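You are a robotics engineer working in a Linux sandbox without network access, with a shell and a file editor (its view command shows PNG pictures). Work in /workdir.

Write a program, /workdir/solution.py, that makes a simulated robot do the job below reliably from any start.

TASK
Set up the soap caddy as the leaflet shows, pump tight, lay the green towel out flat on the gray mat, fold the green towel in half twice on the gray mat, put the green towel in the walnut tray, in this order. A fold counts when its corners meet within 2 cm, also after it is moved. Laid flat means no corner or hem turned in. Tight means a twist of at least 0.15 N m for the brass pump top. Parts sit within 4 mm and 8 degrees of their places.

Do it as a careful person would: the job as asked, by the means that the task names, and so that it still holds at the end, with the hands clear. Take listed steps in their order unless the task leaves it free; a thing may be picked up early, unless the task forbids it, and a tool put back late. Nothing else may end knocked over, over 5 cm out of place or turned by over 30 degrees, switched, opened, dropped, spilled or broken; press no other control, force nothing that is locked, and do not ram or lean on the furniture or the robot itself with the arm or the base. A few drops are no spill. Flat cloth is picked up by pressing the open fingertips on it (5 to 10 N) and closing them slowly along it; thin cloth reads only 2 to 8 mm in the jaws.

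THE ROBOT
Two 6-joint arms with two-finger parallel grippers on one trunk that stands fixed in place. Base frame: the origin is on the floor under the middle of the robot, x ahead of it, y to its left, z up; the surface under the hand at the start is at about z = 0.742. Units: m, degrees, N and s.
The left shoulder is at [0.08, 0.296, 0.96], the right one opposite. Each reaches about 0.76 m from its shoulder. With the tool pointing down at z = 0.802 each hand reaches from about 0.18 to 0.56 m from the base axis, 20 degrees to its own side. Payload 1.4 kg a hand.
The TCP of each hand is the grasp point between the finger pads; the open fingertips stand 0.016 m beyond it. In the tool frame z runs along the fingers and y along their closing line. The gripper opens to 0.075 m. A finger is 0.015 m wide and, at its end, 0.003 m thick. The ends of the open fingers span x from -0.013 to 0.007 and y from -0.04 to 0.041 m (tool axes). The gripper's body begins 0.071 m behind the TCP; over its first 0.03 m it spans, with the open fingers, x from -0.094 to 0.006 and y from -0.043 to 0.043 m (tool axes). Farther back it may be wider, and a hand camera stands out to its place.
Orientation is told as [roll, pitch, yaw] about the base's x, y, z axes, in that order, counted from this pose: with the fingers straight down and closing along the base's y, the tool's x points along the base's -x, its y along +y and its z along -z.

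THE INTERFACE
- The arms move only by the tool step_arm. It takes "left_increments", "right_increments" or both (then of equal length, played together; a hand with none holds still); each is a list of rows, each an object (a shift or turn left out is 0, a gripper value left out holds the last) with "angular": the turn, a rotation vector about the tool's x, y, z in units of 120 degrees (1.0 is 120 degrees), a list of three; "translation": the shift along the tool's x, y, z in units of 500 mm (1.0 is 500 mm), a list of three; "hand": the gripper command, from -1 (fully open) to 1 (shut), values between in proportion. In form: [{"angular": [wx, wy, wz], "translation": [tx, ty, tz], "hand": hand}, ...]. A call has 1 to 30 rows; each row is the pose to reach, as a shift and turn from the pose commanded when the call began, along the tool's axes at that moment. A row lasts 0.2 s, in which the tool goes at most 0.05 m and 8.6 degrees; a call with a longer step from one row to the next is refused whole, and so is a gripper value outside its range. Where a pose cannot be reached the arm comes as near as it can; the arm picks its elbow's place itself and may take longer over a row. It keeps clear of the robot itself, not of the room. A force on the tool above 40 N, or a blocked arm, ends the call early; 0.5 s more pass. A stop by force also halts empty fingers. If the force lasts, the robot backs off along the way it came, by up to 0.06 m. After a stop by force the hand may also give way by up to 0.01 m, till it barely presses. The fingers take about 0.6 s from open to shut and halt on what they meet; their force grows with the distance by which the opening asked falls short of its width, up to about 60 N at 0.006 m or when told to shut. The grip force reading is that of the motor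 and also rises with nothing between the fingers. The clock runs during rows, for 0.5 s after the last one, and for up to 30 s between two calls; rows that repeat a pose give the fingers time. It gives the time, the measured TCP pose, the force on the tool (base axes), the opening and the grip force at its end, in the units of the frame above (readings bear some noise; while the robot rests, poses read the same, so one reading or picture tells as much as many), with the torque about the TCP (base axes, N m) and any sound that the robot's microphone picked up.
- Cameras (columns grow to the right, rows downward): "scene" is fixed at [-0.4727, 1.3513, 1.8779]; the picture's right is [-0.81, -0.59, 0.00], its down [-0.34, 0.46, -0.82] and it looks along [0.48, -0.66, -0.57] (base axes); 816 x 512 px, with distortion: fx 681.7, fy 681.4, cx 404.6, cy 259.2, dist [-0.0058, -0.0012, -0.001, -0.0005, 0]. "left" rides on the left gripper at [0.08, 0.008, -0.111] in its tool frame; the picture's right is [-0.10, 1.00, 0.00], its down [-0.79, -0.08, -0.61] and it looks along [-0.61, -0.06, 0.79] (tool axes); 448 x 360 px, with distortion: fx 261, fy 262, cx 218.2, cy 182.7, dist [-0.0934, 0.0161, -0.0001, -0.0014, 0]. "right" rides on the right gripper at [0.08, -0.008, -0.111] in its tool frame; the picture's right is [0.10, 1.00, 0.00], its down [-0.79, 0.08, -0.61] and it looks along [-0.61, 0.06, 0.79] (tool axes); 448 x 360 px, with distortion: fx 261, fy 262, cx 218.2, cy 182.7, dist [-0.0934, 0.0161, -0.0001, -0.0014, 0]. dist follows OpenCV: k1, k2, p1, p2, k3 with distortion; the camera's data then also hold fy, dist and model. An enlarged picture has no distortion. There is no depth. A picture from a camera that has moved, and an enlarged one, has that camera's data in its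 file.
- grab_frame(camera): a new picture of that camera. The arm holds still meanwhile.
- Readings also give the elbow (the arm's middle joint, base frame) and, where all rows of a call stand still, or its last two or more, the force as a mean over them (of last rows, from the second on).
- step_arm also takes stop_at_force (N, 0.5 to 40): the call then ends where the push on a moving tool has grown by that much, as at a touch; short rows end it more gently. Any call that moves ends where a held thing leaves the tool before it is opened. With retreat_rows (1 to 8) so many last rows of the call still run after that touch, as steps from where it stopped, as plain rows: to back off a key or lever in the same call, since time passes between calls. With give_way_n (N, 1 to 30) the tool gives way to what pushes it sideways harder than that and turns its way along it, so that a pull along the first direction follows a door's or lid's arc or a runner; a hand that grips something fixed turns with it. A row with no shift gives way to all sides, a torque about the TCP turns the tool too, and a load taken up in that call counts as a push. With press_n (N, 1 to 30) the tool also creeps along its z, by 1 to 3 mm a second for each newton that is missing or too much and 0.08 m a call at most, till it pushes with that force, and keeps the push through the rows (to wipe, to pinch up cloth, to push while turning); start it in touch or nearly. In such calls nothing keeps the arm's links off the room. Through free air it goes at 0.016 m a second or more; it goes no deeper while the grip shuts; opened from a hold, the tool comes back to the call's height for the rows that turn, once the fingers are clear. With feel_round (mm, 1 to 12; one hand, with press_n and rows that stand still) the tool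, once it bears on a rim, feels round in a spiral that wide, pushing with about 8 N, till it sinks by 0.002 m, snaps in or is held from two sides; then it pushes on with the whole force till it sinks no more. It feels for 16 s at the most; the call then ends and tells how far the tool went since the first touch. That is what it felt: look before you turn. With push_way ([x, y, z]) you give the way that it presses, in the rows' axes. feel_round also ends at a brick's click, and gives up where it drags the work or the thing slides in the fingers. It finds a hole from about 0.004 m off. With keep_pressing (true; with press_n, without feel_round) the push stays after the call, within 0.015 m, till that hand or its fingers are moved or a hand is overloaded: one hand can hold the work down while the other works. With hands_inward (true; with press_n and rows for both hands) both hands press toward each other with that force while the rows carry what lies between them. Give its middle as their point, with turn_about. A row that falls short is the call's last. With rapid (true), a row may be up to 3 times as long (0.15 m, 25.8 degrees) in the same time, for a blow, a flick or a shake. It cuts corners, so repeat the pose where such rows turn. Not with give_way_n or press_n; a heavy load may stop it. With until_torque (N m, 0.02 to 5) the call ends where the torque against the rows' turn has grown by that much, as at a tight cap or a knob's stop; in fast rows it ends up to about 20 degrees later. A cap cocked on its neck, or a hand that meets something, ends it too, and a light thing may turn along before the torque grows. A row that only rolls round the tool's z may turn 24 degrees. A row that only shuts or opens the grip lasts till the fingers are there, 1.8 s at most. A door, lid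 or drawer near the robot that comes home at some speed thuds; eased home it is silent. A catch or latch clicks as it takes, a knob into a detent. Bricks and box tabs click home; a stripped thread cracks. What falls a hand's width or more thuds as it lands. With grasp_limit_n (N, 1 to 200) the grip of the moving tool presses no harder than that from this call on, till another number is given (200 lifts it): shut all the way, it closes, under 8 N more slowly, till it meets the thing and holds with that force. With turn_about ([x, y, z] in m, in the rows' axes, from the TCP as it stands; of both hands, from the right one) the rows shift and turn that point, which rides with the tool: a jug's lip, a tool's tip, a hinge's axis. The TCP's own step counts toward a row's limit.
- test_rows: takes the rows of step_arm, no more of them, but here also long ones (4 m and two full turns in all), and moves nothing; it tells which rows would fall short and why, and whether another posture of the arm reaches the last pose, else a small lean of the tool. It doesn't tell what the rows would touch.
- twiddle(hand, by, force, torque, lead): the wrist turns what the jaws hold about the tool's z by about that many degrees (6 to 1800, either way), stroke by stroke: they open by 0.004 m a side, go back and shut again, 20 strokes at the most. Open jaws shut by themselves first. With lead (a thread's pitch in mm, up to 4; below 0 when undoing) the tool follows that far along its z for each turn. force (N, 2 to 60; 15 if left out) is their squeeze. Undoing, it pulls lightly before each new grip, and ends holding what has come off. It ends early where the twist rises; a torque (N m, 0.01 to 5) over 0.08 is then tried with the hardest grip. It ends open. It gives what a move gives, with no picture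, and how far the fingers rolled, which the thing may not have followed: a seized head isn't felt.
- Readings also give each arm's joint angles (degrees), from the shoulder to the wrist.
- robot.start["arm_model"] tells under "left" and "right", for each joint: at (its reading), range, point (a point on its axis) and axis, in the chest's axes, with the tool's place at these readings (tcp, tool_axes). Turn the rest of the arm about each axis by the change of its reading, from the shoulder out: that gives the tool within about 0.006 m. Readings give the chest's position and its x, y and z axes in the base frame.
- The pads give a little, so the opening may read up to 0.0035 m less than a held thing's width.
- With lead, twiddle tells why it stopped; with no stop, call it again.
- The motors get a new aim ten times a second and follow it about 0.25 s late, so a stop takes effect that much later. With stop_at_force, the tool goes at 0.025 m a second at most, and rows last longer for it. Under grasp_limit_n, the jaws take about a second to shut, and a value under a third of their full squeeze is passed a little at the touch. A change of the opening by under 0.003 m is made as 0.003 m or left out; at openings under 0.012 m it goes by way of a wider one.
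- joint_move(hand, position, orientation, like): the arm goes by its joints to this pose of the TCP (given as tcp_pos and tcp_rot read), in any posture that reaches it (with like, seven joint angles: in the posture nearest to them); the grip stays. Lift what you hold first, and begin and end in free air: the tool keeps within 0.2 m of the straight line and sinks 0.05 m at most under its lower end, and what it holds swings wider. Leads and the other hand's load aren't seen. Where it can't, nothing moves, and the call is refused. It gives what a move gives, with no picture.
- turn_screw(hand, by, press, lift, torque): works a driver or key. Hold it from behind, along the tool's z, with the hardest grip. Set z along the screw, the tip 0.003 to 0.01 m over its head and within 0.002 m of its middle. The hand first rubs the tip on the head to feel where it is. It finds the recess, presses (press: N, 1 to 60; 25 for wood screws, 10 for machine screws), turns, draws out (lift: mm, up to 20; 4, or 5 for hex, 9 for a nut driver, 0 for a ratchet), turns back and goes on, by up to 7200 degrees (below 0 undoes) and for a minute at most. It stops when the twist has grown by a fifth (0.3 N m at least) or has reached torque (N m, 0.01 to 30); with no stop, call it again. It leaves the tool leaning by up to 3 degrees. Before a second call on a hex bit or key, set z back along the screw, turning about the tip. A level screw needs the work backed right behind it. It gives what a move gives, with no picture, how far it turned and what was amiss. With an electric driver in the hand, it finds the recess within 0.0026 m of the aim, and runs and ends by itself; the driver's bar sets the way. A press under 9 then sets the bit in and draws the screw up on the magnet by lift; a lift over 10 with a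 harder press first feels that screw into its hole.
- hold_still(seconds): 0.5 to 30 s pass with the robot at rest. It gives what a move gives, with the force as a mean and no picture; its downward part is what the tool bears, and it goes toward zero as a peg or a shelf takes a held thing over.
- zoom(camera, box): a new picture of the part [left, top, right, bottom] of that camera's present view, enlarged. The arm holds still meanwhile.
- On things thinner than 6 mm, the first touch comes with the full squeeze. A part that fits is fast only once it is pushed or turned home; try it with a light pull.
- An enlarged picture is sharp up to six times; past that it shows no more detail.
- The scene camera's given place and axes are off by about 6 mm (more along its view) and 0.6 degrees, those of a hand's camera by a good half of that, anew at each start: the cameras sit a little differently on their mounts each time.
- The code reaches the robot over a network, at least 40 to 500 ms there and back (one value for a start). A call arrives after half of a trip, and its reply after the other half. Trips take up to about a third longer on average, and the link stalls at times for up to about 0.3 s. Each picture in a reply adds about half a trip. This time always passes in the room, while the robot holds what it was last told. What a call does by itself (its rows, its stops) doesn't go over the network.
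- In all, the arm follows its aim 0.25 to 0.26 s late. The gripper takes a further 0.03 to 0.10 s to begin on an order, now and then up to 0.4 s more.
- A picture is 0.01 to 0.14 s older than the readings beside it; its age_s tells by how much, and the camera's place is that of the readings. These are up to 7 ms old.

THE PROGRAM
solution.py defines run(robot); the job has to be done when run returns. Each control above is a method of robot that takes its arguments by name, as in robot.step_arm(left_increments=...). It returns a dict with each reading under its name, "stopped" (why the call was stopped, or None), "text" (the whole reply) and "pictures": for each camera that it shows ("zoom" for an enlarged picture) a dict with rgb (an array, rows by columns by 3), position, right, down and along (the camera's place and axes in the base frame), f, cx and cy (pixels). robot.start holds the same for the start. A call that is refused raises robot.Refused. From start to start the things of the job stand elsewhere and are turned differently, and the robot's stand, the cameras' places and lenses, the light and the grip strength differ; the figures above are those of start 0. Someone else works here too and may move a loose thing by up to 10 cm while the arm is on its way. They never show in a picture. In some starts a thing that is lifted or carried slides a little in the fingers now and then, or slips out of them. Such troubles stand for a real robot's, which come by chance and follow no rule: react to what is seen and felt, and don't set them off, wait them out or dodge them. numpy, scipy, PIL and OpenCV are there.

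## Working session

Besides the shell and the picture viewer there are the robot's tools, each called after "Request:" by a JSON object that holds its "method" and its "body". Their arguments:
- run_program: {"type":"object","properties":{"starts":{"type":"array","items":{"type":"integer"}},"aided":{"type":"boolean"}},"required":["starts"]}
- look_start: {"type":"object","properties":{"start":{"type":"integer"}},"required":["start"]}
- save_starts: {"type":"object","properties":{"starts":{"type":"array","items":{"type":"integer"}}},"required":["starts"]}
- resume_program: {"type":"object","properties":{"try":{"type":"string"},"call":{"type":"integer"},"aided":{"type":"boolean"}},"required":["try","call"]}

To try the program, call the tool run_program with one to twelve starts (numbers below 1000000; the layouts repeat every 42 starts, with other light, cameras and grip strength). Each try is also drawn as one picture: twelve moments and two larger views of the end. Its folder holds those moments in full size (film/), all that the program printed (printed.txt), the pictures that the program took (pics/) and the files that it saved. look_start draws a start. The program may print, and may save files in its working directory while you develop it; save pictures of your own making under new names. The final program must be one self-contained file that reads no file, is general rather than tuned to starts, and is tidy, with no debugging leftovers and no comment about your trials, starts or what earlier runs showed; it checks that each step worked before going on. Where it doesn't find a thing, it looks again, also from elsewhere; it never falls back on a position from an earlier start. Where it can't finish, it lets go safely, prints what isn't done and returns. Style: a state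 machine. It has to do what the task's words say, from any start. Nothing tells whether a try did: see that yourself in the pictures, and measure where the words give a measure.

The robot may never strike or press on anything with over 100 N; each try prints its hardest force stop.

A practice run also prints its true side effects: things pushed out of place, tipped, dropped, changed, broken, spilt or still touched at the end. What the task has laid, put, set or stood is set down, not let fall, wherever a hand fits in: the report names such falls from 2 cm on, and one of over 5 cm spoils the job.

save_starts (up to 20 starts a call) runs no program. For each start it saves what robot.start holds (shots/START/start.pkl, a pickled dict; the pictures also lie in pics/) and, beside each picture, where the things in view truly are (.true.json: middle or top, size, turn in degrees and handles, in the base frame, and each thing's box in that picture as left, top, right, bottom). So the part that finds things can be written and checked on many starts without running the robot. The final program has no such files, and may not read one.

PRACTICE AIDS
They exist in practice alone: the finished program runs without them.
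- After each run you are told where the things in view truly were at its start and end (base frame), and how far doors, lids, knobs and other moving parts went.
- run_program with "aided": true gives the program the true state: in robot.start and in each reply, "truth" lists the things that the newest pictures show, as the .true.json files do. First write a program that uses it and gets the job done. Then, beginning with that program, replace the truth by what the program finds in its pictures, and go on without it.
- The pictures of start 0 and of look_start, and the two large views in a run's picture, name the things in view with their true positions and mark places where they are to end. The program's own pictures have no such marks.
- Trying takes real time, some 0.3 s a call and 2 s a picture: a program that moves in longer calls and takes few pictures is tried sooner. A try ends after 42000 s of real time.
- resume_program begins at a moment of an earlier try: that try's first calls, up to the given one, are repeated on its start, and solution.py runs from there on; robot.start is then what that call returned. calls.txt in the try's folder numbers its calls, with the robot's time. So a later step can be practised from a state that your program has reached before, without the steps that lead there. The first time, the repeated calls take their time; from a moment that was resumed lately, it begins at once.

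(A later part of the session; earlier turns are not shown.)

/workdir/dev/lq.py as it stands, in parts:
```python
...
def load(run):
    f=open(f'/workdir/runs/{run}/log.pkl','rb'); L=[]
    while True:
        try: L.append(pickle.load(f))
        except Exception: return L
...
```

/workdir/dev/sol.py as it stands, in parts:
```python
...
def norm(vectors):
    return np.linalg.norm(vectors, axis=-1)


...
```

```bash
cd /workdir/dev; cat > ty.py <<'E'
import pickle,sys,glob,re,numpy as np
for d in sorted(glob.glob('/workdir/runs/%s_*'%sys.argv[1])):
    st=[(int(m.group(2)),m.group(1)) for m in re.finditer(r'== (.*?) call (\d+)',open(d+'/out.txt').read())]
    f=open(d+'/log.pkl','rb'); last={}; out=[]
    while True:
        try: n,name,kw,r=pickle.load(f)
        except EOFError: break
        for t in r.get('truth') or []:
            k=t['name'].split()[-1]
            if k not in sys.argv[2:]: continue
            p=np.array(t.get('centre',t.get('top')))*1e3
            if k in last and np.linalg.norm(p-last[k][0])>4:
                out.append('%s %d-%d %s [%s]'%(k,last[k][1],n,(p-last[k][0]).round().astype(int).tolist(),','.join(s[1].split()[0]+str(s[0]) for i,s in enumerate(st) if s[0]<n and (i+1==len(st) or st[i+1][0]>last[k][1]))[:70]))
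            last[k]=(p,n)
    print(d[-8:],'\n   '.join(out))
E
python ty.py 059 tray caddy
```

```text
start106 tray 0-0 [0, 0, 5] []
   tray 0-1 [0, 0, -5] []
   tray 1-1 [0, 0, 5] []
   tray 1-2 [0, 0, -5] []
   tray 2-2 [0, 0, 5] []
   tray 2-3 [0, 0, -5] []
   tray 3-3 [0, 0, 5] []
   tray 3-4 [0, 0, -5] []
   tray 4-4 [0, 0, 5] []
   tray 4-5 [0, 0, -5] []
   tray 5-5 [0, 0, 5] []
   tray 5-6 [0, 0, -5] []
   tray 6-6 [0, 0, 5] []
   tray 6-7 [0, 0, -5] []
   tray 7-7 [0, 0, 5] []
   tray 7-8 [0, 0, -5] []
   tray 8-8 [0, 0, 5] []
   tray 8-9 [0, 0, -5] []
   tray 9-9 [0, 0, 5] []
   tray 9-10 [0, 0, -5] []
   tray 10-10 [0, 0, 5] []
   tray 10-11 [0, 0, -5] []
   tray 11-11 [0, 0, 5] []
   tray 11-12 [0, 0, -5] []
   tray 12-12 [0, 0, 5] []
   tray 12-13 [0, 0, -5] []
   tray 13-13 [0, 0, 5] []
   tray 13-14 [0, 0, -5] []
   tray 14-14 [0, 0, 5] []
   tray 14-15 [0, 0, -5] []
   tray 15-15 [0, 0, 5] []
   tray 15-16 [0, 0, -5] []
   tray 16-16 [0, 0, 5] []
   tray 16-17 [0, 0, -5] []
   tray 17-17 [0, 0, 5] []
   tray 17-18 [0, 0, -5] []
   tray 18-18 [0, 0, 5] []
   tray 18-19 [0, 0, -5] []
   tray 19-19 [0, 0, 5] []
   tray 19-20 [0, 0, -5] []
   tray 20-20 [0, 0, 5] []
   tray 20-21 [0, 0, -5] []
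   tray 21-21 [0, 0, 5] []
   tray 21-22 [0, 0, -5] []
   tray 22-22 [0, 0, 5] []
   tray 22-23 [0, 0, -5] []
   tray 23-23 [0, 0, 5] []
   tray 23-24 [0, 0, -5] []
   tray 24-24 [0, 0, 5] []
   tray 24-25 [0, 0, -5] []
   tray 25-25 [0, 0, 5] []
   tray 25-26 [0, 0, -5] []
   tray 26-26 [0, 0, 5] []
   tray 26-27 [0, 0, -5] []
   tray 27-27 [0, 0, 5] []
   tray 27-28 [0, 0, -5] []
   tray 28-28 [0, 0, 5] []
   tray 28-29 [0, 0, -5] []
   tray 29-29 [0, 0, 5] []
   tray 29-30 [0, 0, -5] []
   tray 30-30 [0, 0, 5] []
   tray 30-31 [0, 0, -5] []
   tray 31-31 [0, 0, 5] []
   tray 31-32 [0, 0, -5] []
   tray 32-32 [0, 0, 5] []
   tray 32-33 [0, 0, -5] []
   tray 33-33 [0, 0, 5] []
   tray 33-34 [0, 0, -5] []
   tray 34-34 [0, 0, 5] []
   tray 34-35 [0, 0, -5] []
   tray 35-35 [0, 0, 5] []
   tray 35-36 [0, 0, -5] [find35]
   tray 36-36 [0, 0, 5] [find35]
   tray 36-37 [0, 0, -5] [find35]
   tray 37-37 [0, 0, 5] [find35]
   tray 37-38 [0, 0, -5] [find35]
   tray 38-38 [0, 0, 5] [find35]
   tray 38-39 [0, 0, -5] [find35]
   tray 39-39 [0, 0, 5] [find35]
   tray 39-40 [0, 0, -5] [find35]
   tray 40-40 [0, 0, 5] [find35]
   tray 40-41 [0, 0, -5] [find35]
   tray 41-41 [0, 0, 5] [find35]
   tray 41-42 [0, 0, -5] [find35]
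   tray 42-42 [0, 0, 5] [find35]
   tray 42-43 [0, 0, -5] [find35]
   tray 43-43 [0, 0, 5] [find35]
   tray 43-44 [0, 0, -5] [find35]
   tray 44-44 [0, 0, 5] [find35]
   tray 44-45 [0, 0, -5] [find35]
   tray 49-49 [0, 0, 5] [find35]
   tray 49-50 [0, 0, -5] [find35]
   tray 50-50 [0, 0, 5] [find35]
   tray 50-51 [0, 0, -5] [find35]
   tray 51-51 [0, 0, 5] [find35]
   tray 51-52 [0, 0, -5] [find35]
   tray 52-52 [0, 0, 5] [find35]
   tray 52-53 [0, 0, -5] [find35]
   tray 53-53 [0, 0, 5] [find35]
   tray 53-54 [0, 0, -5] [find35]
   tray 54-54 [0, 0, 5] [find35]
   tray 54-55 [0, 0, -5] [find35]
   tray 55-55 [0, 0, 5] [find35]
   tray 55-56 [0, 0, -5] [find35]
   tray 56-56 [0, 0, 5] [find35]
   tray 56-57 [0, 0, -5] [find35]
   tray 57-57 [0, 0, 5] [find35]
   tray 57-58 [0, 0, -5] [find35]
   tray 58-58 [0, 0, 5] [find35]
   tray 58-59 [0, 0, -5] [find35]
   tray 59-59 [0, 0, 5] [find35]
   tray 59-60 [0, 0, -5] [find35]
   tray 60-60 [0, 0, 5] [find35]
   tray 60-61 [0, 0, -5] [find35]
   tray 61-61 [0, 0, 5] [find35]
   tray 61-62 [0, 0, -5] [find35]
   tray 62-62 [0, 0, 5] [find35]
   tray 62-63 [0, 0, -5] [find35]
   tray 63-63 [0, 0, 5] [find35]
   tray 63-64 [0, 0, -5] [find35]
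   tray 64-64 [0, 0, 5] [find35]
   tray 64-65 [0, 0, -5] [find35]
   tray 65-65 [0, 0, 5] [find35]
   tray 65-66 [0, 0, -5] [find35]
   tray 66-66 [0, 0, 5] [find35]
   tray 66-67 [0, 0, -5] [find35]
   tray 67-67 [0, 0, 5] [find35]
   tray 67-68 [0, 0, -5] [find35]
   tray 68-68 [0, 0, 5] [find35]
   tray 68-69 [0, 0, -5] [find35]
   tray 73-73 [0, 0, 5] [find35]
   tray 73-74 [0, 0, -5] [find35]
   tray 74-74 [0, 0, 5] []
   tray 74-75 [0, 0, -5] [look74]
   tray 75-75 [0, 0, 5] [look74]
   tray 75-76 [0, 0, -5] [look74]
   tray 76-76 [0, 0, 5] [look74]
   tray 76-77 [0, 0, -5] [look74]
   tray 77-77 [0, 0, 5] [look74]
   tray 77-78 [0, 0, -5] [look74]
   tray 78-78 [0, 0, 5] [look74]
   tray 78-79 [0, 0, -5] [look74]
   tray 79-79 [0, 0, 5] [look74]
   tray 79-80 [0, 0, -5] [look74]
   tray 80-80 [0, 0, 5] [look74]
   tray 80-81 [0, 0, -5] [look74]
   tray 81-81 [0, 0, 5] [look74]
   tray 81-82 [0, 0, -5] [look74]
   tray 82-82 [0, 0, 5] [look74]
   tray 82-83 [0, 0, -5] [look74]
   tray 83-83 [0, 0, 5] [look74]
   tray 83-84 [0, 0, -5] [look74]
   tray 84-84 [0, 0, 5] [look74]
   tray 84-85 [0, 0, -5] [look74]
   tray 85-85 [0, 0, 5] [look74]
   tray 85-86 [0, 0, -5] [look74]
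   tray 86-86 [0, 0, 5] [look74]
   tray 86-87 [0, 0, -5] [look74]
   tray 87-87 [0, 0, 5] [look74]
   tray 87-88 [0, 0, -5] [look74]
   tray 92-92 [0, 0, 5] [look74]
   tray 92-93 [0, 0, -5] [look74]
   tray 93-93 [0, 0, 5] [look74]
   tray 93-94 [0, 0, -5] [look74]
   tray 94-94 [0, 0, 5] [look74]
   tray 94-95 [0, 0, -5] [look74]
   tray 95-95 [0, 0, 5] [look74]
   tray 95-96 [0, 0, -5] [look74]
   tray 96-96 [0, 0, 5] [look74]
   tray 96-97 [0, 0, -5] [look74]
   tray 97-97 [0, 0, 5] []
   tray 97-98 [0, 0, -5] [shake97]
   tray 98-98 [0, 0, 5] [shake97]
   tray 98-99 [0, 0, -5] [shake97]
   tray 99-99 [0, 0, 5] [shake97]
   tray 99-100 [0, 0, -5] [shake97]
   tray 100-100 [0, 0, 5] [shake97]
   tray 100-101 [0, 0, -5] [shake97]
   tray 101-101 [0, 0, 5] [shake97]
   tray 101-102 [0, 0, -5] [shake97]
   tray 102-102 [0, 0, 5] [shake97]
   tray 102-103 [0, 0, -5] [shake97]
   tray 103-103 [0, 0, 5] []
   tray 103-104 [0, 0, -5] [let103]
   tray 104-104 [0, 0, 5] [let103]
   tray 104-105 [0, 0, -5] [let103]
   tray 105-105 [0, 0, 5] []
   tray 105-106 [0, 0, -5] [look105]
   tray 106-106 [0, 0, 5] [look105]
   tray 106-107 [0, 0, -5] [look105]
   tray 107-107 [0, 0, 5] [look105]
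   tray 107-108 [0, 0, -5] [look105]
   tray 108-108 [0, 0, 5] [look105]
   tray 108-109 [0, 0, -5] [look105]
   tray 109-109 [0, 0, 5] [look105]
   tray 109-110 [0, 0, -5] [look105]
   tray 110-110 [0, 0, 5] [look105]
   tray 110-111 [0, 0, -5] [look105]
   tray 111-111 [0, 0, 5] [look105]
   tray 111-112 [0, 0, -5] [look105]
   tray 112-112 [0, 0, 5] [look105]
   tray 112-113 [0, 0, -5] [look105]
   tray 113-113 [0, 0, 5] [look105]
   tray 113-114 [0, 0, -5] [look105]
   tray 114-114 [0, 0, 5] [look105]
   tray 114-115 [0, 0, -5] [look105]
   tray 115-115 [0, 0, 5] [look105]
   tray 115-116 [0, 0, -5] [look105]
   tray 116-116 [0, 0, 5] [look105]
   tray 116-117 [0, 0, -5] [look105]
   tray 117-117 [0, 0, 5] [look105]
   tray 117-118 [0, 0, -5] [look105]
   tray 118-118 [0, 0, 5] [look105]
   tray 118-119 [0, 0, -5] [look105]
   tray 123-123 [0, 0, 5] [look105]
   tray 123-124 [0, 0, -5] [look105]
   tray 124-124 [0, 0, 5] [look105]
   tray 124-125 [0, 0, -5] [look105]
   tray 125-125 [0, 0, 5] [look105]
   tray 125-126 [0, 0, -5] [look105]
   tray 126-126 [0, 0, 5] [look105]
   tray 126-127 [0, 0, -5] [look105]
   tray 127-127 [0, 0, 5] [look105]
   tray 127-128 [0, 0, -5] [look105]
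   tray 128-128 [0, 0, 5] []
   tray 128-129 [0, 0, -5] [shake128]
   tray 129-129 [0, 0, 5] [shake128]
   tray 129-130 [0, 0, -5] [shake128]
   tray 130-130 [0, 0, 5] [shake128]
   tray 130-131 [0, 0, -5] [shake128]
   tray 131-131 [0, 0, 5] [shake128]
   tray 131-132 [0, 0, -5] [shake128]
   tray 132-132 [0, 0, 5] [shake128]
   tray 132-133 [0, 0, -5] [shake128]
   tray 133-133 [0, 0, 5] [shake128]
   tray 133-134 [0, 0, -5] [shake128]
   tray 136-136 [0, 0, 5] [shake128]
   tray 136-137 [0, 0, -5] [shake128]
   tray 137-137 [0, 0, 5] [shake128]
   tray 137-138 [0, 0, -5] [shake128]
   tray 138-138 [0, 0, 5] []
   tray 138-139 [0, 0, -5] [set138]
   tray 139-139 [0, 0, 5] [set138]
   tray 139-140 [0, 0, -5] [set138]
   tray 140-140 [0, 0, 5] [set138]
   tray 140-141 [0, 0, -5] [set138]
   tray 141-141 [0, 0, 5] []
   tray 141-142 [0, 0, -5] [let141]
   tray 142-142 [0, 0, 5] []
   tray 142-143 [0, 0, -5] [look142]
   tray 143-143 [0, 0, 5] [look142]
   tray 143-144 [0, 0, -5] [look142]
   tray 144-144 [0, 0, 5] [look142]
   tray 144-145 [0, 0, -5] [look142]
   tray 145-145 [0, 0, 5] [look142]
   tray 145-146 [0, 0, -5] [look142]
   tray 146-146 [0, 0, 5] [look142]
   tray 146-147 [0, 0, -5] [look142]
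   tray 147-147 [0, 0, 5] [look142]
   tray 147-148 [0, 0, -5] [look142]
   tray 148-148 [0, 0, 5] [look142]
   tray 148-149 [0, 0, -5] [look142]
   tray 149-149 [0, 0, 5] [look142]
   tray 149-150 [0, 0, -5] [look142]
   tray 150-150 [0, 0, 5] [look142]
   tray 150-151 [0, 0, -5] [look142]
   tray 151-151 [0, 0, 5] [look142]
   tray 151-152 [0, 0, -5] [look142]
   tray 152-152 [0, 0, 5] [look142]
   tray 152-153 [0, 0, -5] [look142]
   tray 153-153 [0, 0, 5] [look142]
   tray 153-154 [0, 0, -5] [look142]
   tray 154-154 [0, 0, 5] [look142]
   tray 154-155 [0, 0, -5] [look142]
   tray 155-155 [0, 0, 5] [look142]
   tray 155-156 [0, 0, -5] [look142]
   tray 160-160 [0, 0, 5] [look142]
   tray 160-161 [0, 0, -5] [look142]
   tray 161-161 [0, 0, 5] [look142]
   tray 161-162 [0, 0, -5] [look142]
   tray 162-162 [0, 0, 5] [look142]
   tray 162-163 [0, 0, -5] [look142]
   tray 163-163 [0, 0, 5] [look142]
   tray 163-164 [0, 0, -5] [look142]
   tray 164-164 [0, 0, 5] [look142]
   tray 164-165 [0, 0, -5] [look142]
   tray 165-165 [0, 0, 5] []
   tray 165-166 [0, 0, -5] [shake165]
   tray 166-166 [0, 0, 5] [shake165]
   tray 166-167 [0, 0, -5] [shake165]
   tray 167-167 [0, 0, 5] [shake165]
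   tray 167-168 [0, 0, -5] [shake165]
   tray 168-168 [0, 0, 5] [shake165]
   tray 168-169 [0, 0, -5] [shake165]
   tray 169-169 [0, 0, 5] [shake165]
   tray 169-170 [0, 0, -5] [shake165]
   tray 170-170 [0, 0, 5] [shake165]
   tray 170-171 [1, 0, -5] [shake165]
   tray 171-171 [0, 0, 5] [shake165]
   tray 171-172 [0, 0, -5] [shake165]
   tray 174-174 [0, 0, 5] [shake165]
   tray 174-175 [0, 0, -5] [shake165]
   tray 175-175 [0, 0, 5] [shake165]
   tray 175-176 [0, 0, -5] [shake165]
   tray 176-176 [0, 0, 5] [shake165]
   tray 176-177 [0, 0, -5] [shake165]
   tray 177-177 [0, 0, 5] [shake165]
   tray 177-178 [0, 0, -5] [shake165]
   tray 178-178 [0, 0, 5] [shake165]
   tray 178-179 [0, 0, -5] [shake165]
   tray 179-179 [0, 0, 5] [shake165]
   tray 179-180 [0, 0, -5] [shake165]
   tray 180-180 [0, 0, 5] [shake165]
   tray 180-181 [0, 0, -5] [shake165]
   tray 181-181 [0, 0, 5] [shake165]
   tray 181-182 [0, 0, -5] [shake165]
   tray 182-182 [0, 0, 5] [shake165]
   tray 182-183 [0, 0, -5] [shake165]
   tray 183-183 [0, 0, 5] [shake165]
   tray 183-184 [0, 0, -5] [shake165]
   tray 184-184 [0, 0, 5] [shake165]
   tray 184-185 [0, 0, -5] [shake165]
   tray 185-185 [0, 0, 5] [shake165]
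   tray 185-186 [0, 0, -5] [shake165]
   tray 186-186 [0, 0, 5] [shake165]
   tray 186-187 [0, 0, -5] [shake165]
   tray 187-187 [0, 0, 5] [shake165]
   tray 187-188 [0, 0, -5] [shake165]
   tray 188-188 [0, 0, 5] [shake165]
   tray 188-189 [0, 0, -5] [shake165]
   tray 189-189 [0, 0, 5] [shake165]
   tray 189-190 [0, 0, -5] [shake165]
   tray 190-190 [0, 0, 5] [shake165]
   tray 190-191 [0, 0, -5] [shake165]
   tray 191-191 [0, 0, 5] [shake165]
   tray 191-192 [0, 0, -5] [shake165]
   tray 192-192 [0, 0, 5] [shake165]
   tray 192-193 [0, 0, -5] [shake165]
   tray 193-193 [0, 0, 5] [shake165]
   tray 193-194 [0, 0, -5] [shake165]
   tray 194-194 [0, 0, 5] [shake165]
   tray 194-195 [0, 0, -5] [shake165]
   tray 195-195 [0, 0, 5] [shake165]
   tray 195-196 [0, 0, -5] [shake165]
   tray 196-196 [0, 0, 5] [shake165]
   tray 196-197 [0, 0, -5] [shake165]
   tray 197-197 [0, 0, 5] [shake165]
   tray 197-198 [0, 0, -5] [shake165]
   tray 198-198 [0, 0, 5] [shake165]
   tray 198-199 [0, 0, -5] [shake165]
   tray 199-199 [0, 0, 5] [shake165]
   tray 199-200 [0, 0, -5] [shake165]
   tray 200-200 [0, 0, 5] [shake165]
   tray 200-201 [0, 0, -5] [shake165]
   tray 201-201 [0, 0, 5] [shake165]
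   tray 201-202 [0, 0, -5] [shake165]
   tray 202-202 [0, 0, 5] [shake165]
   tray 202-203 [0, 0, -5] [shake165]
   tray 203-203 [0, 0, 5] [shake165]
   tray 203-204 [0, 0, -5] [shake165]
   tray 204-204 [0, 0, 5] [shake165]
   tray 204-205 [0, 0, -5] [shake165]
   tray 205-205 [0, 0, 5] [shake165]
   tray 205-206 [0, 0, -5] [shake165]
   tray 206-206 [0, 0, 5] [shake165]
   tray 206-207 [0, 0, -5] [shake165]
   tray 207-207 [0, 0, 5] [shake165]
   tray 207-208 [0, 0, -5] [shake165]
   tray 208-208 [0, 0, 5] []
   tray 208-209 [0, 0, -5] [look208]
   tray 209-209 [0, 0, 5] [look208]
   tray 209-210 [0, 0, -5] [look208]
   tray 210-210 [0, 0, 5] [look208]
   tray 210-211 [0, 0, -5] [look208]
   tray 211-211 [0, 0, 5] [look208]
   tray 211-212 [0, 0, -5] [look208]
   tray 212-212 [0, 0, 5] [look208]
   tray 212-213 [0, 0, -5] [look208]
   tray 213-213 [0, 0, 5] [look208]
   tray 213-214 [0, 0, -5] [look208]
   tray 214-214 [0, 0, 5] [look208]
   tray 214-215 [0, 0, -5] [look208]
   tray 215-215 [0, 0, 5] [look208]
   tray 215-216 [0, 0, -5] [look208]
   tray 216-216 [0, 0, 5] []
   tray 216-217 [0, 0, -5] [open216]
   tray 217-217 [0, 0, 5] [open216]
   tray 217-218 [0, 0, -5] [open216]
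   tray 218-218 [0, 0, 5] [open216]
   tray 218-219 [0, 0, -5] [open216]
   tray 219-219 [0, 0, 5] [open216]
   tray 219-220 [0, 0, -5] [open216]
   tray 220-220 [0, 0, 5] [open216]
   tray 220-221 [0, 0, -5] [open216]
   tray 221-221 [0, 0, 5] [open216]
   tray 221-222 [0, 0, -5] [open216]
   tray 222-222 [0, 0, 5] [open216]
   tray 222-223 [0, 0, -5] [open216]
   tray 223-223 [0, 0, 5] [open216]
   tray 223-224 [0, 0, -5] [open216]
   tray 224-224 [0, 0, 5] [open216]
   tray 224-225 [0, 0, -5] [open216]
   tray 225-225 [0, 0, 5] [open216]
   tray 225-226 [0, 0, -5] [open216]
   tray 226-226 [0, 0, 5] [open216]
   tray 226-227 [0, 0, -5] [open216]
   tray 227-227 [0, 0, 5] [open216]
   tray 227-228 [0, 0, -5] [open216]
   tray 228-228 [0, 0, 5] [open216]
   tray 228-229 [0, 0, -5] [open216]
   tray 229-229 [0, 0, 5] [open216]
   tray 229-230 [0, 0, -5] [open216]
   tray 230-230 [0, 0, 5] [open216]
   tray 230-231 [0, 0, -5] [open216]
   tray 231-231 [0, 0, 5] [open216]
   tray 231-232 [0, 0, -5] [open216]
   tray 232-232 [0, 0, 5] [open216]
   tray 232-233 [0, 0, -5] [open216]
   tray 233-233 [0, 0, 5] []
   tray 233-234 [0, 0, -5] [look233]
   tray 234-234 [0, 0, 5] [look233]
   tray 234-235 [0, 0, -5] [look233]
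   tray 235-235 [0, 0, 5] [look233]
   tray 235-236 [0, 0, -5] [look233]
   tray 236-236 [0, 0, 5] [look233]
   tray 236-237 [0, 0, -5] [look233]
   tray 237-237 [0, 0, 5] [look233]
   tray 237-238 [0, 0, -5] [look233]
   tray 238-238 [0, 0, 5] [look233]
   tray 238-239 [0, 0, -5] [look233]
   tray 239-239 [0, 0, 5] [look233]
   tray 239-240 [0, 0, -5] [look233]
   tray 240-240 [0, 0, 5] [look233]
   tray 240-241 [0, 0, -5] [look233]
   tray 241-241 [0, 0, 5] []
   tray 241-242 [0, 0, -5] [lay241]
   tray 242-242 [0, 0, 5] [lay241]
   tray 242-243 [0, 0, -5] [lay241]
< truncated lines 439-12061 >
   tray 771-772 [0, 0, -5] [look749]
   tray 772-772 [0, 0, 5] []
   tray 772-773 [0, 0, -5] [shake772]
   tray 773-773 [0, 0, 5] [shake772]
   tray 773-774 [0, 0, -5] [shake772]
   tray 774-774 [0, 0, 5] [shake772]
   tray 774-775 [0, 0, -5] [shake772]
   tray 775-775 [0, 0, 5] [shake772]
   tray 775-776 [0, 0, -5] [shake772]
   tray 776-776 [0, 0, 5] [shake772]
   tray 776-777 [0, 0, -5] [shake772]
   tray 777-777 [0, 0, 5] [shake772]
   tray 777-778 [0, 0, -5] [shake772]
   tray 778-778 [0, 0, 5] [shake772]
   tray 778-779 [0, 0, -5] [shake772]
   tray 780-780 [0, 0, 5] [shake772]
   tray 780-781 [0, 0, -5] [shake772]
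   tray 781-781 [0, 0, 5] [shake772]
   tray 781-782 [0, 0, -5] [shake772]
   tray 782-782 [0, 0, 5] []
   tray 782-783 [0, 0, -5] [set782]
   tray 783-783 [0, 0, 5] [set782]
   tray 783-784 [9, -1, -5] [set782]
   tray 784-784 [0, 0, 5] [set782]
   tray 784-785 [0, 0, -5] [set782]
   tray 785-785 [0, 0, 5] []
   tray 785-786 [0, 0, -5] [let785]
   tray 786-786 [0, 0, 5] []
   tray 786-787 [0, 0, -5] [look786]
   tray 787-787 [0, 0, 5] [look786]
   tray 787-788 [0, 0, -5] [look786]
   tray 788-788 [0, 0, 5] [look786]
   tray 788-789 [0, 0, -5] [look786]
   tray 789-789 [0, 0, 5] [look786]
   tray 789-790 [0, 0, -5] [look786]
   tray 790-790 [0, 0, 5] [look786]
   tray 790-791 [0, 0, -5] [look786]
   tray 791-791 [0, 0, 5] [look786]
   tray 791-792 [0, 0, -5] [look786]
   tray 792-792 [0, 0, 5] [look786]
   tray 792-793 [0, 0, -5] [look786]
   tray 793-793 [0, 0, 5] [look786]
   tray 793-794 [0, 0, -5] [look786]
   tray 794-794 [0, 0, 5] [look786]
   tray 794-795 [0, 0, -5] [look786]
   tray 795-795 [0, 0, 5] [look786]
   tray 795-796 [0, 0, -5] [look786]
   tray 796-796 [0, 0, 5] [look786]
   tray 796-797 [0, 0, -5] [look786]
   tray 797-797 [0, 0, 5] [look786]
   tray 797-798 [0, 0, -5] [look786]
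   tray 798-798 [0, 0, 5] [look786]
   tray 798-799 [0, 0, -5] [look786]
   tray 799-799 [0, 0, 5] [look786]
   tray 799-800 [0, 0, -5] [look786]
   tray 800-800 [0, 0, 5] [look786]
   tray 800-801 [0, 0, -5] [look786]
   tray 801-801 [0, 0, 5] [look786]
   tray 801-802 [0, 0, -5] [look786]
   tray 804-804 [0, 0, 5] [look786]
   tray 804-805 [0, 0, -5] [look786]
   tray 805-805 [0, 0, 5] [look786]
   tray 805-806 [0, 0, -5] [look786]
   tray 806-806 [0, 0, 5] [look786]
   tray 806-807 [0, 0, -5] [look786]
   tray 807-807 [0, 0, 5] [look786]
   tray 807-808 [0, 0, -5] [look786]
   tray 808-808 [0, 0, 5] [look786]
   tray 808-809 [0, 0, -5] [look786]
   tray 809-809 [0, 0, 5] []
   tray 809-810 [0, 0, -5] [shake809]
   tray 810-810 [0, 0, 5] [shake809]
   tray 810-811 [0, 0, -5] [shake809]
   tray 811-811 [0, 0, 5] [shake809]
   tray 811-812 [0, 0, -5] [shake809]
   tray 812-812 [0, 0, 5] [shake809]
   tray 812-813 [0, 0, -5] [shake809]
   tray 813-813 [0, 0, 5] [shake809]
   tray 813-814 [0, 0, -5] [shake809]
   tray 814-814 [0, 0, 5] [shake809]
   tray 814-815 [0, -2, -5] [shake809]
   tray 815-815 [0, 0, 5] [shake809]
   tray 815-816 [0, 0, -5] [shake809]
   tray 817-817 [0, 0, 5] [shake809]
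   tray 817-818 [0, 0, -5] [shake809]
   tray 818-818 [0, 0, 5] [shake809]
   tray 818-819 [0, 0, -5] [shake809]
   tray 819-819 [0, 0, 5] [shake809]
   tray 819-820 [0, 0, -5] [shake809]
   tray 820-820 [0, 0, 5] [shake809]
   tray 820-821 [0, 0, -5] [shake809]
   tray 821-821 [0, 0, 5] [shake809]
   tray 821-822 [0, 0, -5] [shake809]
   tray 822-822 [0, 0, 5] [shake809]
   tray 822-823 [0, 0, -5] [shake809]
   tray 823-823 [0, 0, 5] [shake809]
   tray 823-824 [0, 0, -5] [shake809]
   tray 824-824 [0, 0, 5] [shake809]
   tray 824-825 [0, 0, -5] [shake809]
   tray 825-825 [0, 0, 5] [shake809]
   tray 825-826 [0, 0, -5] [shake809]
   tray 826-826 [0, 0, 5] [shake809]
   tray 826-827 [0, 0, -5] [shake809]
   tray 827-827 [0, 0, 5] [shake809]
   tray 827-828 [0, 0, -5] [shake809]
   tray 828-828 [0, 0, 5] [shake809]
   tray 828-829 [0, 0, -5] [shake809]
   tray 829-829 [0, 0, 5] [shake809]
   tray 829-830 [0, 0, -5] [shake809]
   tray 830-830 [0, 0, 5] [shake809]
   tray 830-831 [0, 0, -5] [shake809]
   tray 831-831 [0, 0, 5] [shake809]
   tray 831-832 [0, 0, -5] [shake809]
   tray 832-832 [0, 0, 5] [shake809]
   tray 832-833 [0, 0, -5] [shake809]
   tray 833-833 [0, 0, 5] [shake809]
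   tray 833-834 [0, 0, -5] [shake809]
   tray 834-834 [0, 0, 5] [shake809]
   tray 834-835 [0, 0, -5] [shake809]
   tray 835-835 [0, 0, 5] [shake809]
   tray 835-836 [0, 0, -5] [shake809]
   tray 836-836 [0, 0, 5] [shake809]
   tray 836-837 [0, 0, -5] [shake809]
   tray 837-837 [0, 0, 5] [shake809]
   tray 837-838 [0, 0, -5] [shake809]
   tray 838-838 [0, 0, 5] [shake809]
   tray 838-839 [0, 0, -5] [shake809]
   tray 839-839 [0, 0, 5] [shake809]
   tray 839-840 [0, 0, -5] [shake809]
   tray 840-840 [0, 0, 5] [shake809]
   tray 840-841 [0, 0, -5] [shake809]
   tray 841-841 [0, 0, 5] [shake809]
   tray 841-842 [0, 0, -5] [shake809]
   tray 842-842 [0, 0, 5] [shake809]
   tray 842-843 [0, 0, -5] [shake809]
   tray 843-843 [0, 0, 5] [shake809]
   tray 843-844 [0, 0, -5] [shake809]
   tray 844-844 [0, 0, 5] [shake809]
   tray 844-845 [0, 0, -5] [shake809]
   tray 845-845 [0, 0, 5] [shake809]
   tray 845-846 [0, 0, -5] [shake809]
   tray 846-846 [0, 0, 5] [shake809]
   tray 846-847 [0, 0, -5] [shake809]
   tray 847-847 [0, 0, 5] [shake809]
   tray 847-848 [0, 0, -5] [shake809]
   tray 848-848 [0, 0, 5] [shake809]
   tray 848-849 [0, 0, -5] [shake809]
   tray 849-849 [0, 0, 5] [shake809]
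   tray 849-850 [0, 0, -5] [shake809]
   tray 850-850 [0, 0, 5] [shake809]
   tray 850-851 [0, 0, -5] [shake809]
   tray 851-851 [0, 0, 5] [shake809]
   tray 851-852 [0, 0, -5] [shake809]
   tray 853-853 [0, 0, 5] [shake809]
   tray 853-854 [0, 0, -5] [shake809]
   tray 854-854 [0, 0, 5] [shake809]
   tray 854-855 [0, 0, -5] [shake809]
   tray 855-855 [0, 0, 5] [shake809]
   tray 855-856 [0, 0, -5] [shake809]
   tray 856-856 [0, 0, 5] [shake809]
   tray 856-857 [0, 0, -5] [shake809]
   tray 857-857 [0, 0, 5] [shake809]
   tray 857-858 [0, 0, -5] [shake809]
   tray 858-858 [0, 0, 5] [shake809]
   tray 858-859 [0, 0, -5] [shake809]
   tray 859-859 [0, 0, 5] [shake809]
   tray 859-860 [0, 0, -5] [shake809]
   tray 860-860 [0, 0, 5] [shake809]
   tray 860-861 [0, 0, -5] [shake809]
   tray 861-861 [0, 0, 5] [shake809]
   tray 861-862 [0, 0, -5] [shake809]
   tray 862-862 [0, 0, 5] [shake809]
   tray 862-863 [0, 0, -5] [shake809]
   tray 863-863 [0, 0, 5] [shake809]
   tray 863-864 [0, 0, -5] [shake809]
   tray 864-864 [0, 0, 5] [shake809]
   tray 864-865 [0, 0, -5] [shake809]
   tray 865-865 [0, 0, 5] [shake809]
   tray 865-866 [0, 0, -5] [shake809]
   tray 866-866 [0, 0, 5] [shake809]
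   tray 866-867 [0, 0, -5] [shake809]
   tray 867-867 [0, 0, 5] [shake809]
   tray 867-868 [0, 0, -5] [shake809]
   tray 868-868 [0, 0, 5] [shake809]
   tray 868-869 [0, 0, -5] [shake809]
   tray 869-869 [0, 0, 5] [shake809]
   tray 869-870 [0, 0, -5] [shake809]
   tray 870-870 [0, 0, 5] [shake809]
   tray 870-871 [0, 0, -5] [shake809]
   tray 871-871 [0, 0, 5] [shake809]
   tray 871-872 [0, 0, -5] [shake809]
   tray 872-872 [0, 0, 5] [shake809]
   tray 872-873 [0, 0, -5] [shake809]
   tray 873-873 [0, 0, 5] [shake809]
   tray 873-874 [0, 0, -5] [shake809]
   tray 874-874 [0, 0, 5] [shake809]
   tray 874-875 [0, 0, -5] [shake809]
   tray 875-875 [0, 0, 5] [shake809]
   tray 875-876 [0, 0, -5] [shake809]
   tray 876-876 [0, 0, 5] [shake809]
   tray 876-877 [0, 0, -5] [shake809]
   tray 877-877 [0, 0, 5] [shake809]
   tray 877-878 [0, 0, -5] [shake809]
   tray 878-878 [0, 0, 5] [shake809]
   tray 878-879 [0, 0, -5] [shake809]
   tray 879-879 [0, 0, 5] [shake809]
   tray 879-880 [0, 0, -5] [shake809]
   tray 880-880 [0, 0, 5] [shake809]
   tray 880-881 [0, 0, -5] [shake809]
   tray 881-881 [0, 0, 5] [shake809]
   tray 881-882 [0, 0, -5] [shake809]
   tray 882-882 [0, 0, 5] [shake809]
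   tray 882-883 [0, 0, -5] [shake809]
   tray 883-883 [0, 0, 5] [shake809]
   tray 883-884 [0, 0, -5] [shake809]
   tray 884-884 [0, 0, 5] [shake809]
   tray 884-885 [0, 0, -5] [shake809]
   tray 885-885 [0, 0, 5] [shake809]
   tray 885-886 [0, 0, -5] [shake809]
   tray 886-886 [0, 0, 5] [shake809]
   tray 886-887 [0, 0, -5] [shake809]
   tray 887-887 [0, 0, 5] []
   tray 887-888 [0, 0, -5] [look887]
   tray 888-888 [0, 0, 5] [look887]
   tray 888-889 [0, 0, -5] [look887]
   tray 889-889 [0, 0, 5] [look887]
   tray 889-890 [0, 0, -5] [look887]
   tray 890-890 [0, 0, 5] [look887]
   tray 890-891 [0, 0, -5] [look887]
   tray 891-891 [0, 0, 5] []
   tray 891-892 [0, 0, -5] [open891]
   tray 892-892 [0, 0, 5] [open891]
   tray 892-893 [0, 0, -5] [open891]
   tray 893-893 [0, 0, 5] [open891]
   tray 893-894 [0, 0, -5] [open891]
   tray 894-894 [0, 0, 5] [open891]
   tray 894-895 [0, 0, -5] [open891]
   tray 895-895 [0, 0, 5] [open891]
   tray 895-896 [0, 0, -5] [open891]
   tray 896-896 [0, 0, 5] [open891]
   tray 896-897 [0, 0, -5] [open891]
   tray 897-897 [0, 0, 5] [open891]
   tray 897-898 [0, 0, -5] [open891]
   tray 898-898 [0, 0, 5] [open891]
   tray 898-899 [0, 0, -5] [open891]
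   tray 899-899 [0, 0, 5] [open891]
   tray 899-900 [0, 0, -5] [open891]
   tray 900-900 [0, 0, 5] [open891]
   tray 900-901 [0, 0, -5] [open891]
   tray 901-901 [0, 0, 5] [open891]
   tray 901-902 [0, 0, -5] [open891]
   tray 902-902 [0, 0, 5] [open891]
   tray 902-903 [0, 0, -5] [open891]
   tray 903-903 [0, 0, 5] [open891]
   tray 903-904 [0, 0, -5] [open891]
   tray 904-904 [0, 0, 5] [open891]
   tray 904-905 [0, 0, -5] [open891]
   tray 905-905 [0, 0, 5] [open891]
   tray 905-906 [0, 0, -5] [open891]
   tray 906-906 [0, 0, 5] [open891]
   tray 906-907 [0, 0, -5] [open891]
   tray 907-907 [0, 0, 5] []
   tray 907-908 [0, 0, -5] [look907]
   tray 908-908 [0, 0, 5] [look907]
   tray 908-909 [0, 0, -5] [look907]
   tray 909-909 [0, 0, 5] [look907]
   tray 909-910 [0, 0, -5] [look907]
   tray 910-910 [0, 0, 5] [look907]
   tray 910-911 [0, 0, -5] [look907]
   tray 911-911 [0, 0, 5] []
   tray 911-912 [0, 0, -5] [fold911]
   tray 912-912 [0, 0, 5] [fold911]
   tray 912-913 [0, 0, -5] [fold911]
   tray 913-913 [0, 0, 5] [fold911]
   tray 913-914 [0, 0, -5] [fold911]
   tray 914-914 [0, 0, 5] [fold911]
   tray 914-915 [0, 0, -5] [fold911]
   tray 915-915 [0, 0, 5] [fold911]
   tray 915-916 [0, 0, -5] [fold911]
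   tray 916-916 [0, 0, 5] [fold911]
   tray 916-917 [0, 0, -5] [fold911]
   tray 917-917 [0, 0, 5] [fold911]
   tray 917-918 [0, 0, -5] [fold911]
   tray 918-918 [0, 0, 5] [fold911]
   tray 918-919 [0, 0, -5] [fold911]
   tray 919-919 [0, 0, 5] [fold911]
   tray 919-920 [0, 0, -5] [fold911]
   tray 920-920 [0, 0, 5] [fold911]
   tray 920-921 [0, 0, -5] [fold911]
   tray 921-921 [0, 0, 5] [fold911]
   tray 921-922 [0, 0, -5] [fold911]
   tray 922-922 [0, 0, 5] [fold911]
   tray 922-923 [0, 0, -5] [fold911]
   tray 923-923 [0, 0, 5] [fold911]
   tray 923-924 [0, 0, -5] [fold911]
   tray 924-924 [0, 0, 5] [fold911]
   tray 924-925 [0, 0, -5] [fold911]
   tray 925-925 [0, 0, 5] [fold911]
   tray 925-926 [0, 0, -5] [fold911]
   tray 926-926 [0, 0, 5] [fold911]
   tray 926-927 [0, 0, -5] [fold911]
   tray 927-927 [0, 0, 5] [fold911]
   tray 927-928 [0, 0, -5] [fold911]
   tray 928-928 [0, 0, 5] [fold911]
   tray 928-929 [0, 0, -5] [fold911]
   tray 929-929 [0, 0, 5] []
   tray 929-930 [0, 0, -5] [look929]
   tray 930-930 [0, 0, 5] [look929]
   tray 930-931 [0, 0, -5] [look929]
   tray 931-931 [0, 0, 5] [look929]
   tray 931-932 [0, 0, -5] [look929]
   tray 932-932 [0, 0, 5] [look929]
   tray 932-933 [0, 0, -5] [look929]
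   tray 933-933 [0, 0, 5] []
   tray 933-934 [0, 0, -5] [fold933]
   tray 934-934 [0, 0, 5] [fold933]
   tray 934-935 [0, 0, -5] [fold933]
   tray 935-935 [0, 0, 5] [fold933]
   tray 935-936 [0, 0, -5] [fold933]
   tray 936-936 [0, 0, 5] [fold933]
   tray 936-937 [0, 0, -5] [fold933]
   tray 937-937 [0, 0, 5] [fold933]
   tray 937-938 [0, 0, -5] [fold933]
   tray 938-938 [0, 0, 5] [fold933]
   tray 938-939 [0, 0, -5] [fold933]
   tray 939-939 [0, 0, 5] [fold933]
   tray 939-940 [0, 0, -5] [fold933]
   tray 940-940 [0, 0, 5] [fold933]
   tray 940-941 [0, 0, -5] [fold933]
   tray 941-941 [0, 0, 5] [fold933]
   tray 941-942 [0, 0, -5] [fold933]
   tray 942-942 [0, 0, 5] [fold933]
   tray 942-943 [0, 0, -5] [fold933]
   tray 943-943 [0, 0, 5] [fold933]
   tray 943-944 [0, 0, -5] [fold933]
   tray 944-944 [0, 0, 5] [fold933]
   tray 944-945 [0, 0, -5] [fold933]
   tray 945-945 [0, 0, 5] [fold933]
   tray 945-946 [0, 0, -5] [fold933]
   tray 946-946 [0, 0, 5] [fold933]
   tray 946-947 [0, 0, -5] [fold933]
   tray 947-947 [0, 0, 5] [fold933]
   tray 947-948 [0, 0, -5] [fold933]
   tray 948-948 [0, 0, 5] [fold933]
   tray 948-949 [0, 0, -5] [fold933]
   tray 949-949 [0, 0, 5] [fold933]
   tray 949-950 [0, 0, -5] [fold933]
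   tray 950-950 [0, 0, 5] []
   tray 950-951 [0, 0, -5] [look950]
   tray 951-951 [0, 0, 5] [look950]
   tray 951-952 [0, 0, -5] [look950]
   tray 952-952 [0, 0, 5] [look950]
   tray 952-953 [0, 0, -5] [look950]
   tray 953-953 [0, 0, 5] [look950]
   tray 953-954 [0, 0, -5] [look950]
   tray 954-954 [0, 0, 5] []
   tray 954-955 [0, 0, -5] [put954]
   tray 955-955 [0, 0, 5] [put954]
   tray 955-956 [0, 0, -5] [put954]
   tray 956-956 [0, 0, 5] [put954]
   tray 956-957 [0, 0, -5] [put954]
   tray 957-957 [0, 0, 5] [put954]
   tray 957-958 [0, 0, -5] [put954]
   tray 958-958 [0, 0, 5] [put954]
   tray 958-959 [0, 0, -5] [put954]
   tray 959-959 [0, 0, 5] [put954]
   tray 959-960 [0, 0, -5] [put954]
   tray 960-960 [0, 0, 5] [put954]
   tray 960-961 [0, 0, -5] [put954]
   tray 961-961 [0, 0, 5] [put954]
   tray 961-962 [0, 0, -5] [put954]
   tray 962-962 [0, 0, 5] [put954]
   tray 962-963 [0, 0, -5] [put954]
   tray 963-963 [0, 0, 5] [put954]
   tray 963-964 [0, 0, -5] [put954]
   tray 964-964 [0, 0, 5] [put954]
   tray 964-965 [0, 0, -5] [put954]
   tray 965-965 [0, 0, 5] [put954]
   tray 965-966 [0, 0, -5] [put954]
   tray 966-966 [0, 0, 5] [put954]
   tray 966-967 [0, 0, -5] [put954]
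   tray 967-967 [0, 0, 5] [put954]
   tray 967-968 [0, 0, -5] [put954]
   tray 968-968 [0, 0, 5] [put954]
   tray 968-969 [0, 0, -5] [put954]
   tray 969-969 [0, 0, 5] [put954]
   tray 969-970 [0, 0, -5] [put954]
   tray 970-970 [0, 0, 5] [put954]
   tray 970-971 [0, 0, -5] [put954]
   tray 971-971 [0, 0, 5] [put954]
   tray 971-972 [0, 0, -5] [put954]
   tray 972-972 [0, 0, 5] [put954]
   tray 972-973 [0, 0, -5] [put954]
   tray 973-973 [0, 0, 5] [put954]
   tray 973-974 [0, 0, -5] [put954]
   tray 974-974 [0, 0, 5] [put954]
   tray 974-975 [0, 0, -5] [put954]
   tray 975-975 [0, 0, 5] [put954]
   tray 975-976 [0, 0, -5] [put954]
   tray 976-976 [0, 0, 5] [put954]
   tray 976-977 [0, 0, -5] [put954]
   tray 977-977 [0, 0, 5] [put954]
   tray 977-978 [0, 0, -5] [put954]
   tray 978-978 [0, 0, 5] [put954]
   tray 978-979 [0, 0, -5] [put954]
   tray 979-979 [0, 0, 5] []
   tray 979-980 [0, 0, -5] [withdraw979]
   tray 980-980 [0, 0, 5] [withdraw979]
   tray 980-981 [0, 0, -5] [withdraw979]
   tray 981-981 [0, 0, 5] [withdraw979]
```

View /workdir/runs/059_start123/film.png

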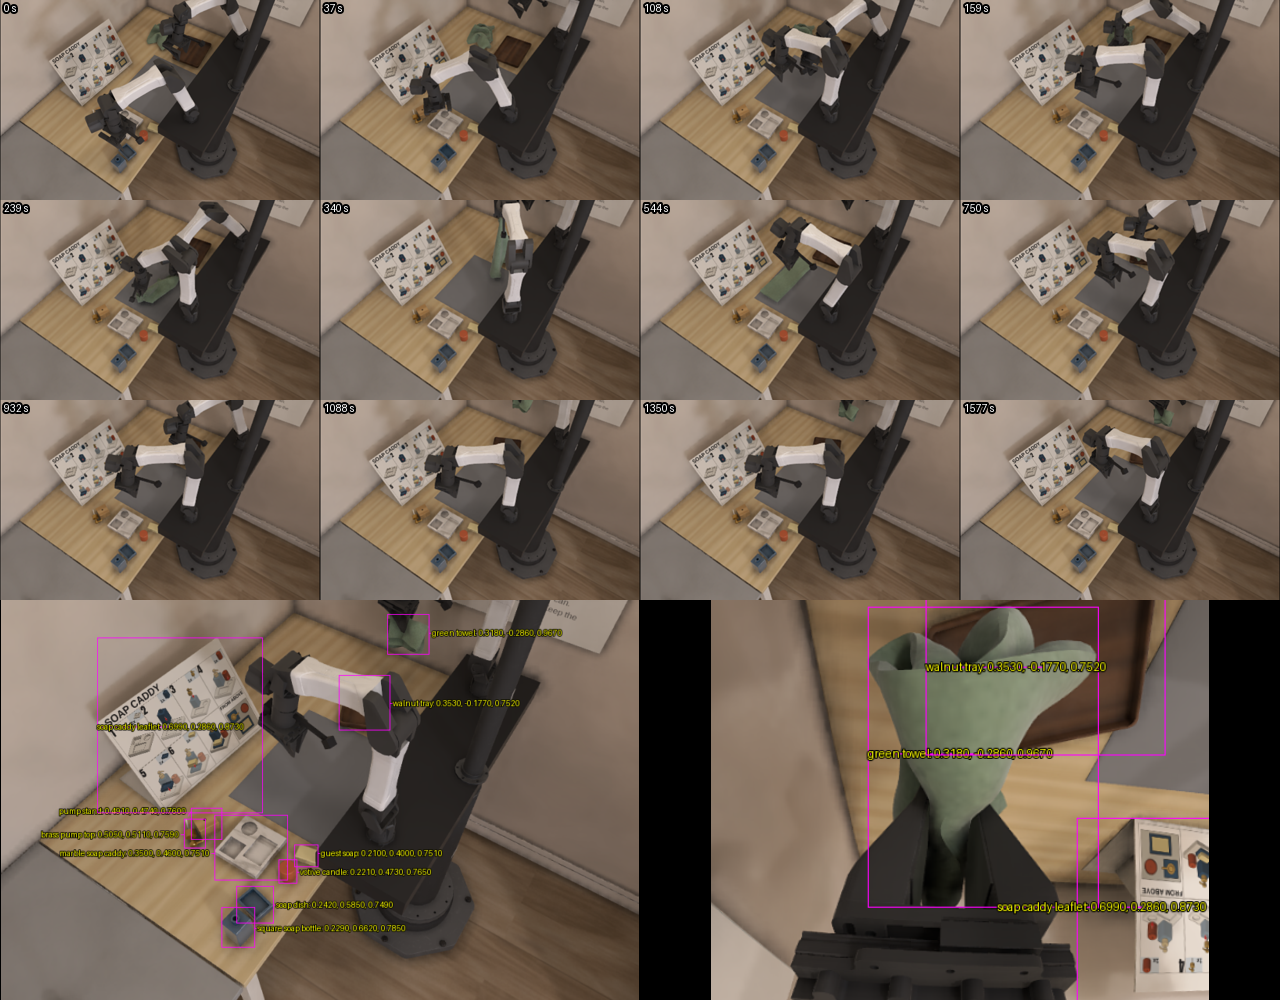

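```bash
cd /workdir/dev; sed -i "s/k=t\['name'\].split()\[-1\]/k=t['name'].split()[0]/; s/last\[k\]\[0\])>4/last[k][0])>9/" ty.py; python ty.py 059 walnut marble | awk '{print substr($0,1,110)}' | head -70
```

```text
start106 walnut 392-393 [-3, 15, -5] [shake388]
   walnut 393-394 [-1, 44, -4] [shake388]
start109 walnut 350-351 [12, -3, -5] [shake346]
   walnut 351-352 [9, 41, -4] [shake346]
   walnut 428-429 [-2, 17, -5] [shake424]
   walnut 430-431 [-67, 389, 388] [shake424]
   walnut 431-432 [-5, 76, -3] [shake424]
   walnut 432-433 [12, -270, -266] [shake424]
   walnut 439-440 [-2, 3, -73] [set439]
   walnut 483-484 [3, 3, -17] [look479]
   walnut 484-485 [5, 7, -48] [look479]
start123 walnut 394-395 [26, -9, -5] [shake390]
   walnut 395-396 [7, 36, -4] [shake390]
start129 
_start89 walnut 310-311 [2, 10, -5] [shake306]
   walnut 311-312 [0, 8, -5] [shake306]
   walnut 347-348 [0, -9, -5] [shake342]
   walnut 349-350 [36, 72, -4] [shake342]
   walnut 365-366 [2, -12, -6] [shake361]
   walnut 366-367 [-5, 24, -4] [shake361]
   walnut 469-470 [8, -1, -5] [shake464]
   walnut 504-505 [-9, 6, -5] [shake464]
   walnut 565-566 [34, 49, -5] [lay559]
   walnut 566-567 [-3, 2, 49] [lay559]
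   walnut 567-568 [77, -25, 201] [lay559]
   walnut 568-569 [6, -6, -19] [lay559]
   walnut 569-570 [6, 2, 7] [lay559]
   walnut 570-571 [125, -3, 1] [lay559]
   walnut 572-573 [-181, 26, -255] [lay559]
   walnut 573-574 [5, -4, -11] [lay559]
   walnut 588-589 [6, 0, -8] [lay580]
   walnut 613-614 [-4, 22, -5] [lay607]
   walnut 614-615 [-5, 3, 47] [lay607]
   walnut 615-616 [81, -32, 216] [lay607]
   walnut 616-617 [11, -4, -16] [lay607]
   walnut 617-618 [121, -5, 20] [lay607]
   walnut 619-620 [-175, 34, -270] [lay607]
   walnut 620-621 [3, 1, -20] [lay607]
   walnut 649-650 [-9, 5, -3] [lay643]
   walnut 651-652 [-3, 4, 63] [lay643]
   walnut 652-653 [67, -20, 197] [lay643]
   walnut 653-654 [8, -7, -6] [lay643]
   walnut 654-655 [120, -6, 11] [lay643]
   walnut 656-657 [-178, 36, -272] [lay643]
   walnut 660-661 [3, 0, -16] [set657]
   walnut 722-723 [9, 4, -5] [open710]
   walnut 723-724 [14, 13, -5] [open710]
_start91 walnut 451-452 [15, 16, -5] [shake447]
   walnut 452-453 [12, 85, -3] [shake447]
   walnut 550-551 [-8, 8, -4] [shake529]
   walnut 563-564 [-10, -22, -5] [open557]
   walnut 564-565 [-9, -2, 35] [open557]
   walnut 565-566 [65, 156, -41] [open557]
   walnut 600-601 [10, 11, -7] [shake595]
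   walnut 666-667 [0, -8, -5] [open654]
   walnut 678-679 [-31, -42, -5] [shake673]
   walnut 679-680 [-124, -108, 354] [shake673]
   walnut 680-681 [5, 339, -287] [shake673]
   walnut 683-684 [3, 3, -18] [shake673]
   walnut 685-686 [0, 10, -20] [shake673]
   walnut 688-689 [17, -76, 2] [shake673]
   walnut 689-690 [-3, 19, -6] [shake673]
   walnut 690-691 [1, 20, -4] [shake673]
   walnut 691-692 [1, 12, -2] [shake673]
   walnut 693-694 [6, -18, -47] [shake673]
   walnut 694-695 [1, 2, -17] [shake673]
   walnut 781-782 [0, -8, -5] [open775]
   walnut 805-806 [-47, -45, -5] [shake791]
   walnut 806-807 [22, -72, 47] [shake791]
   walnut 807-808 [6, -15, 20] [shake791]
```

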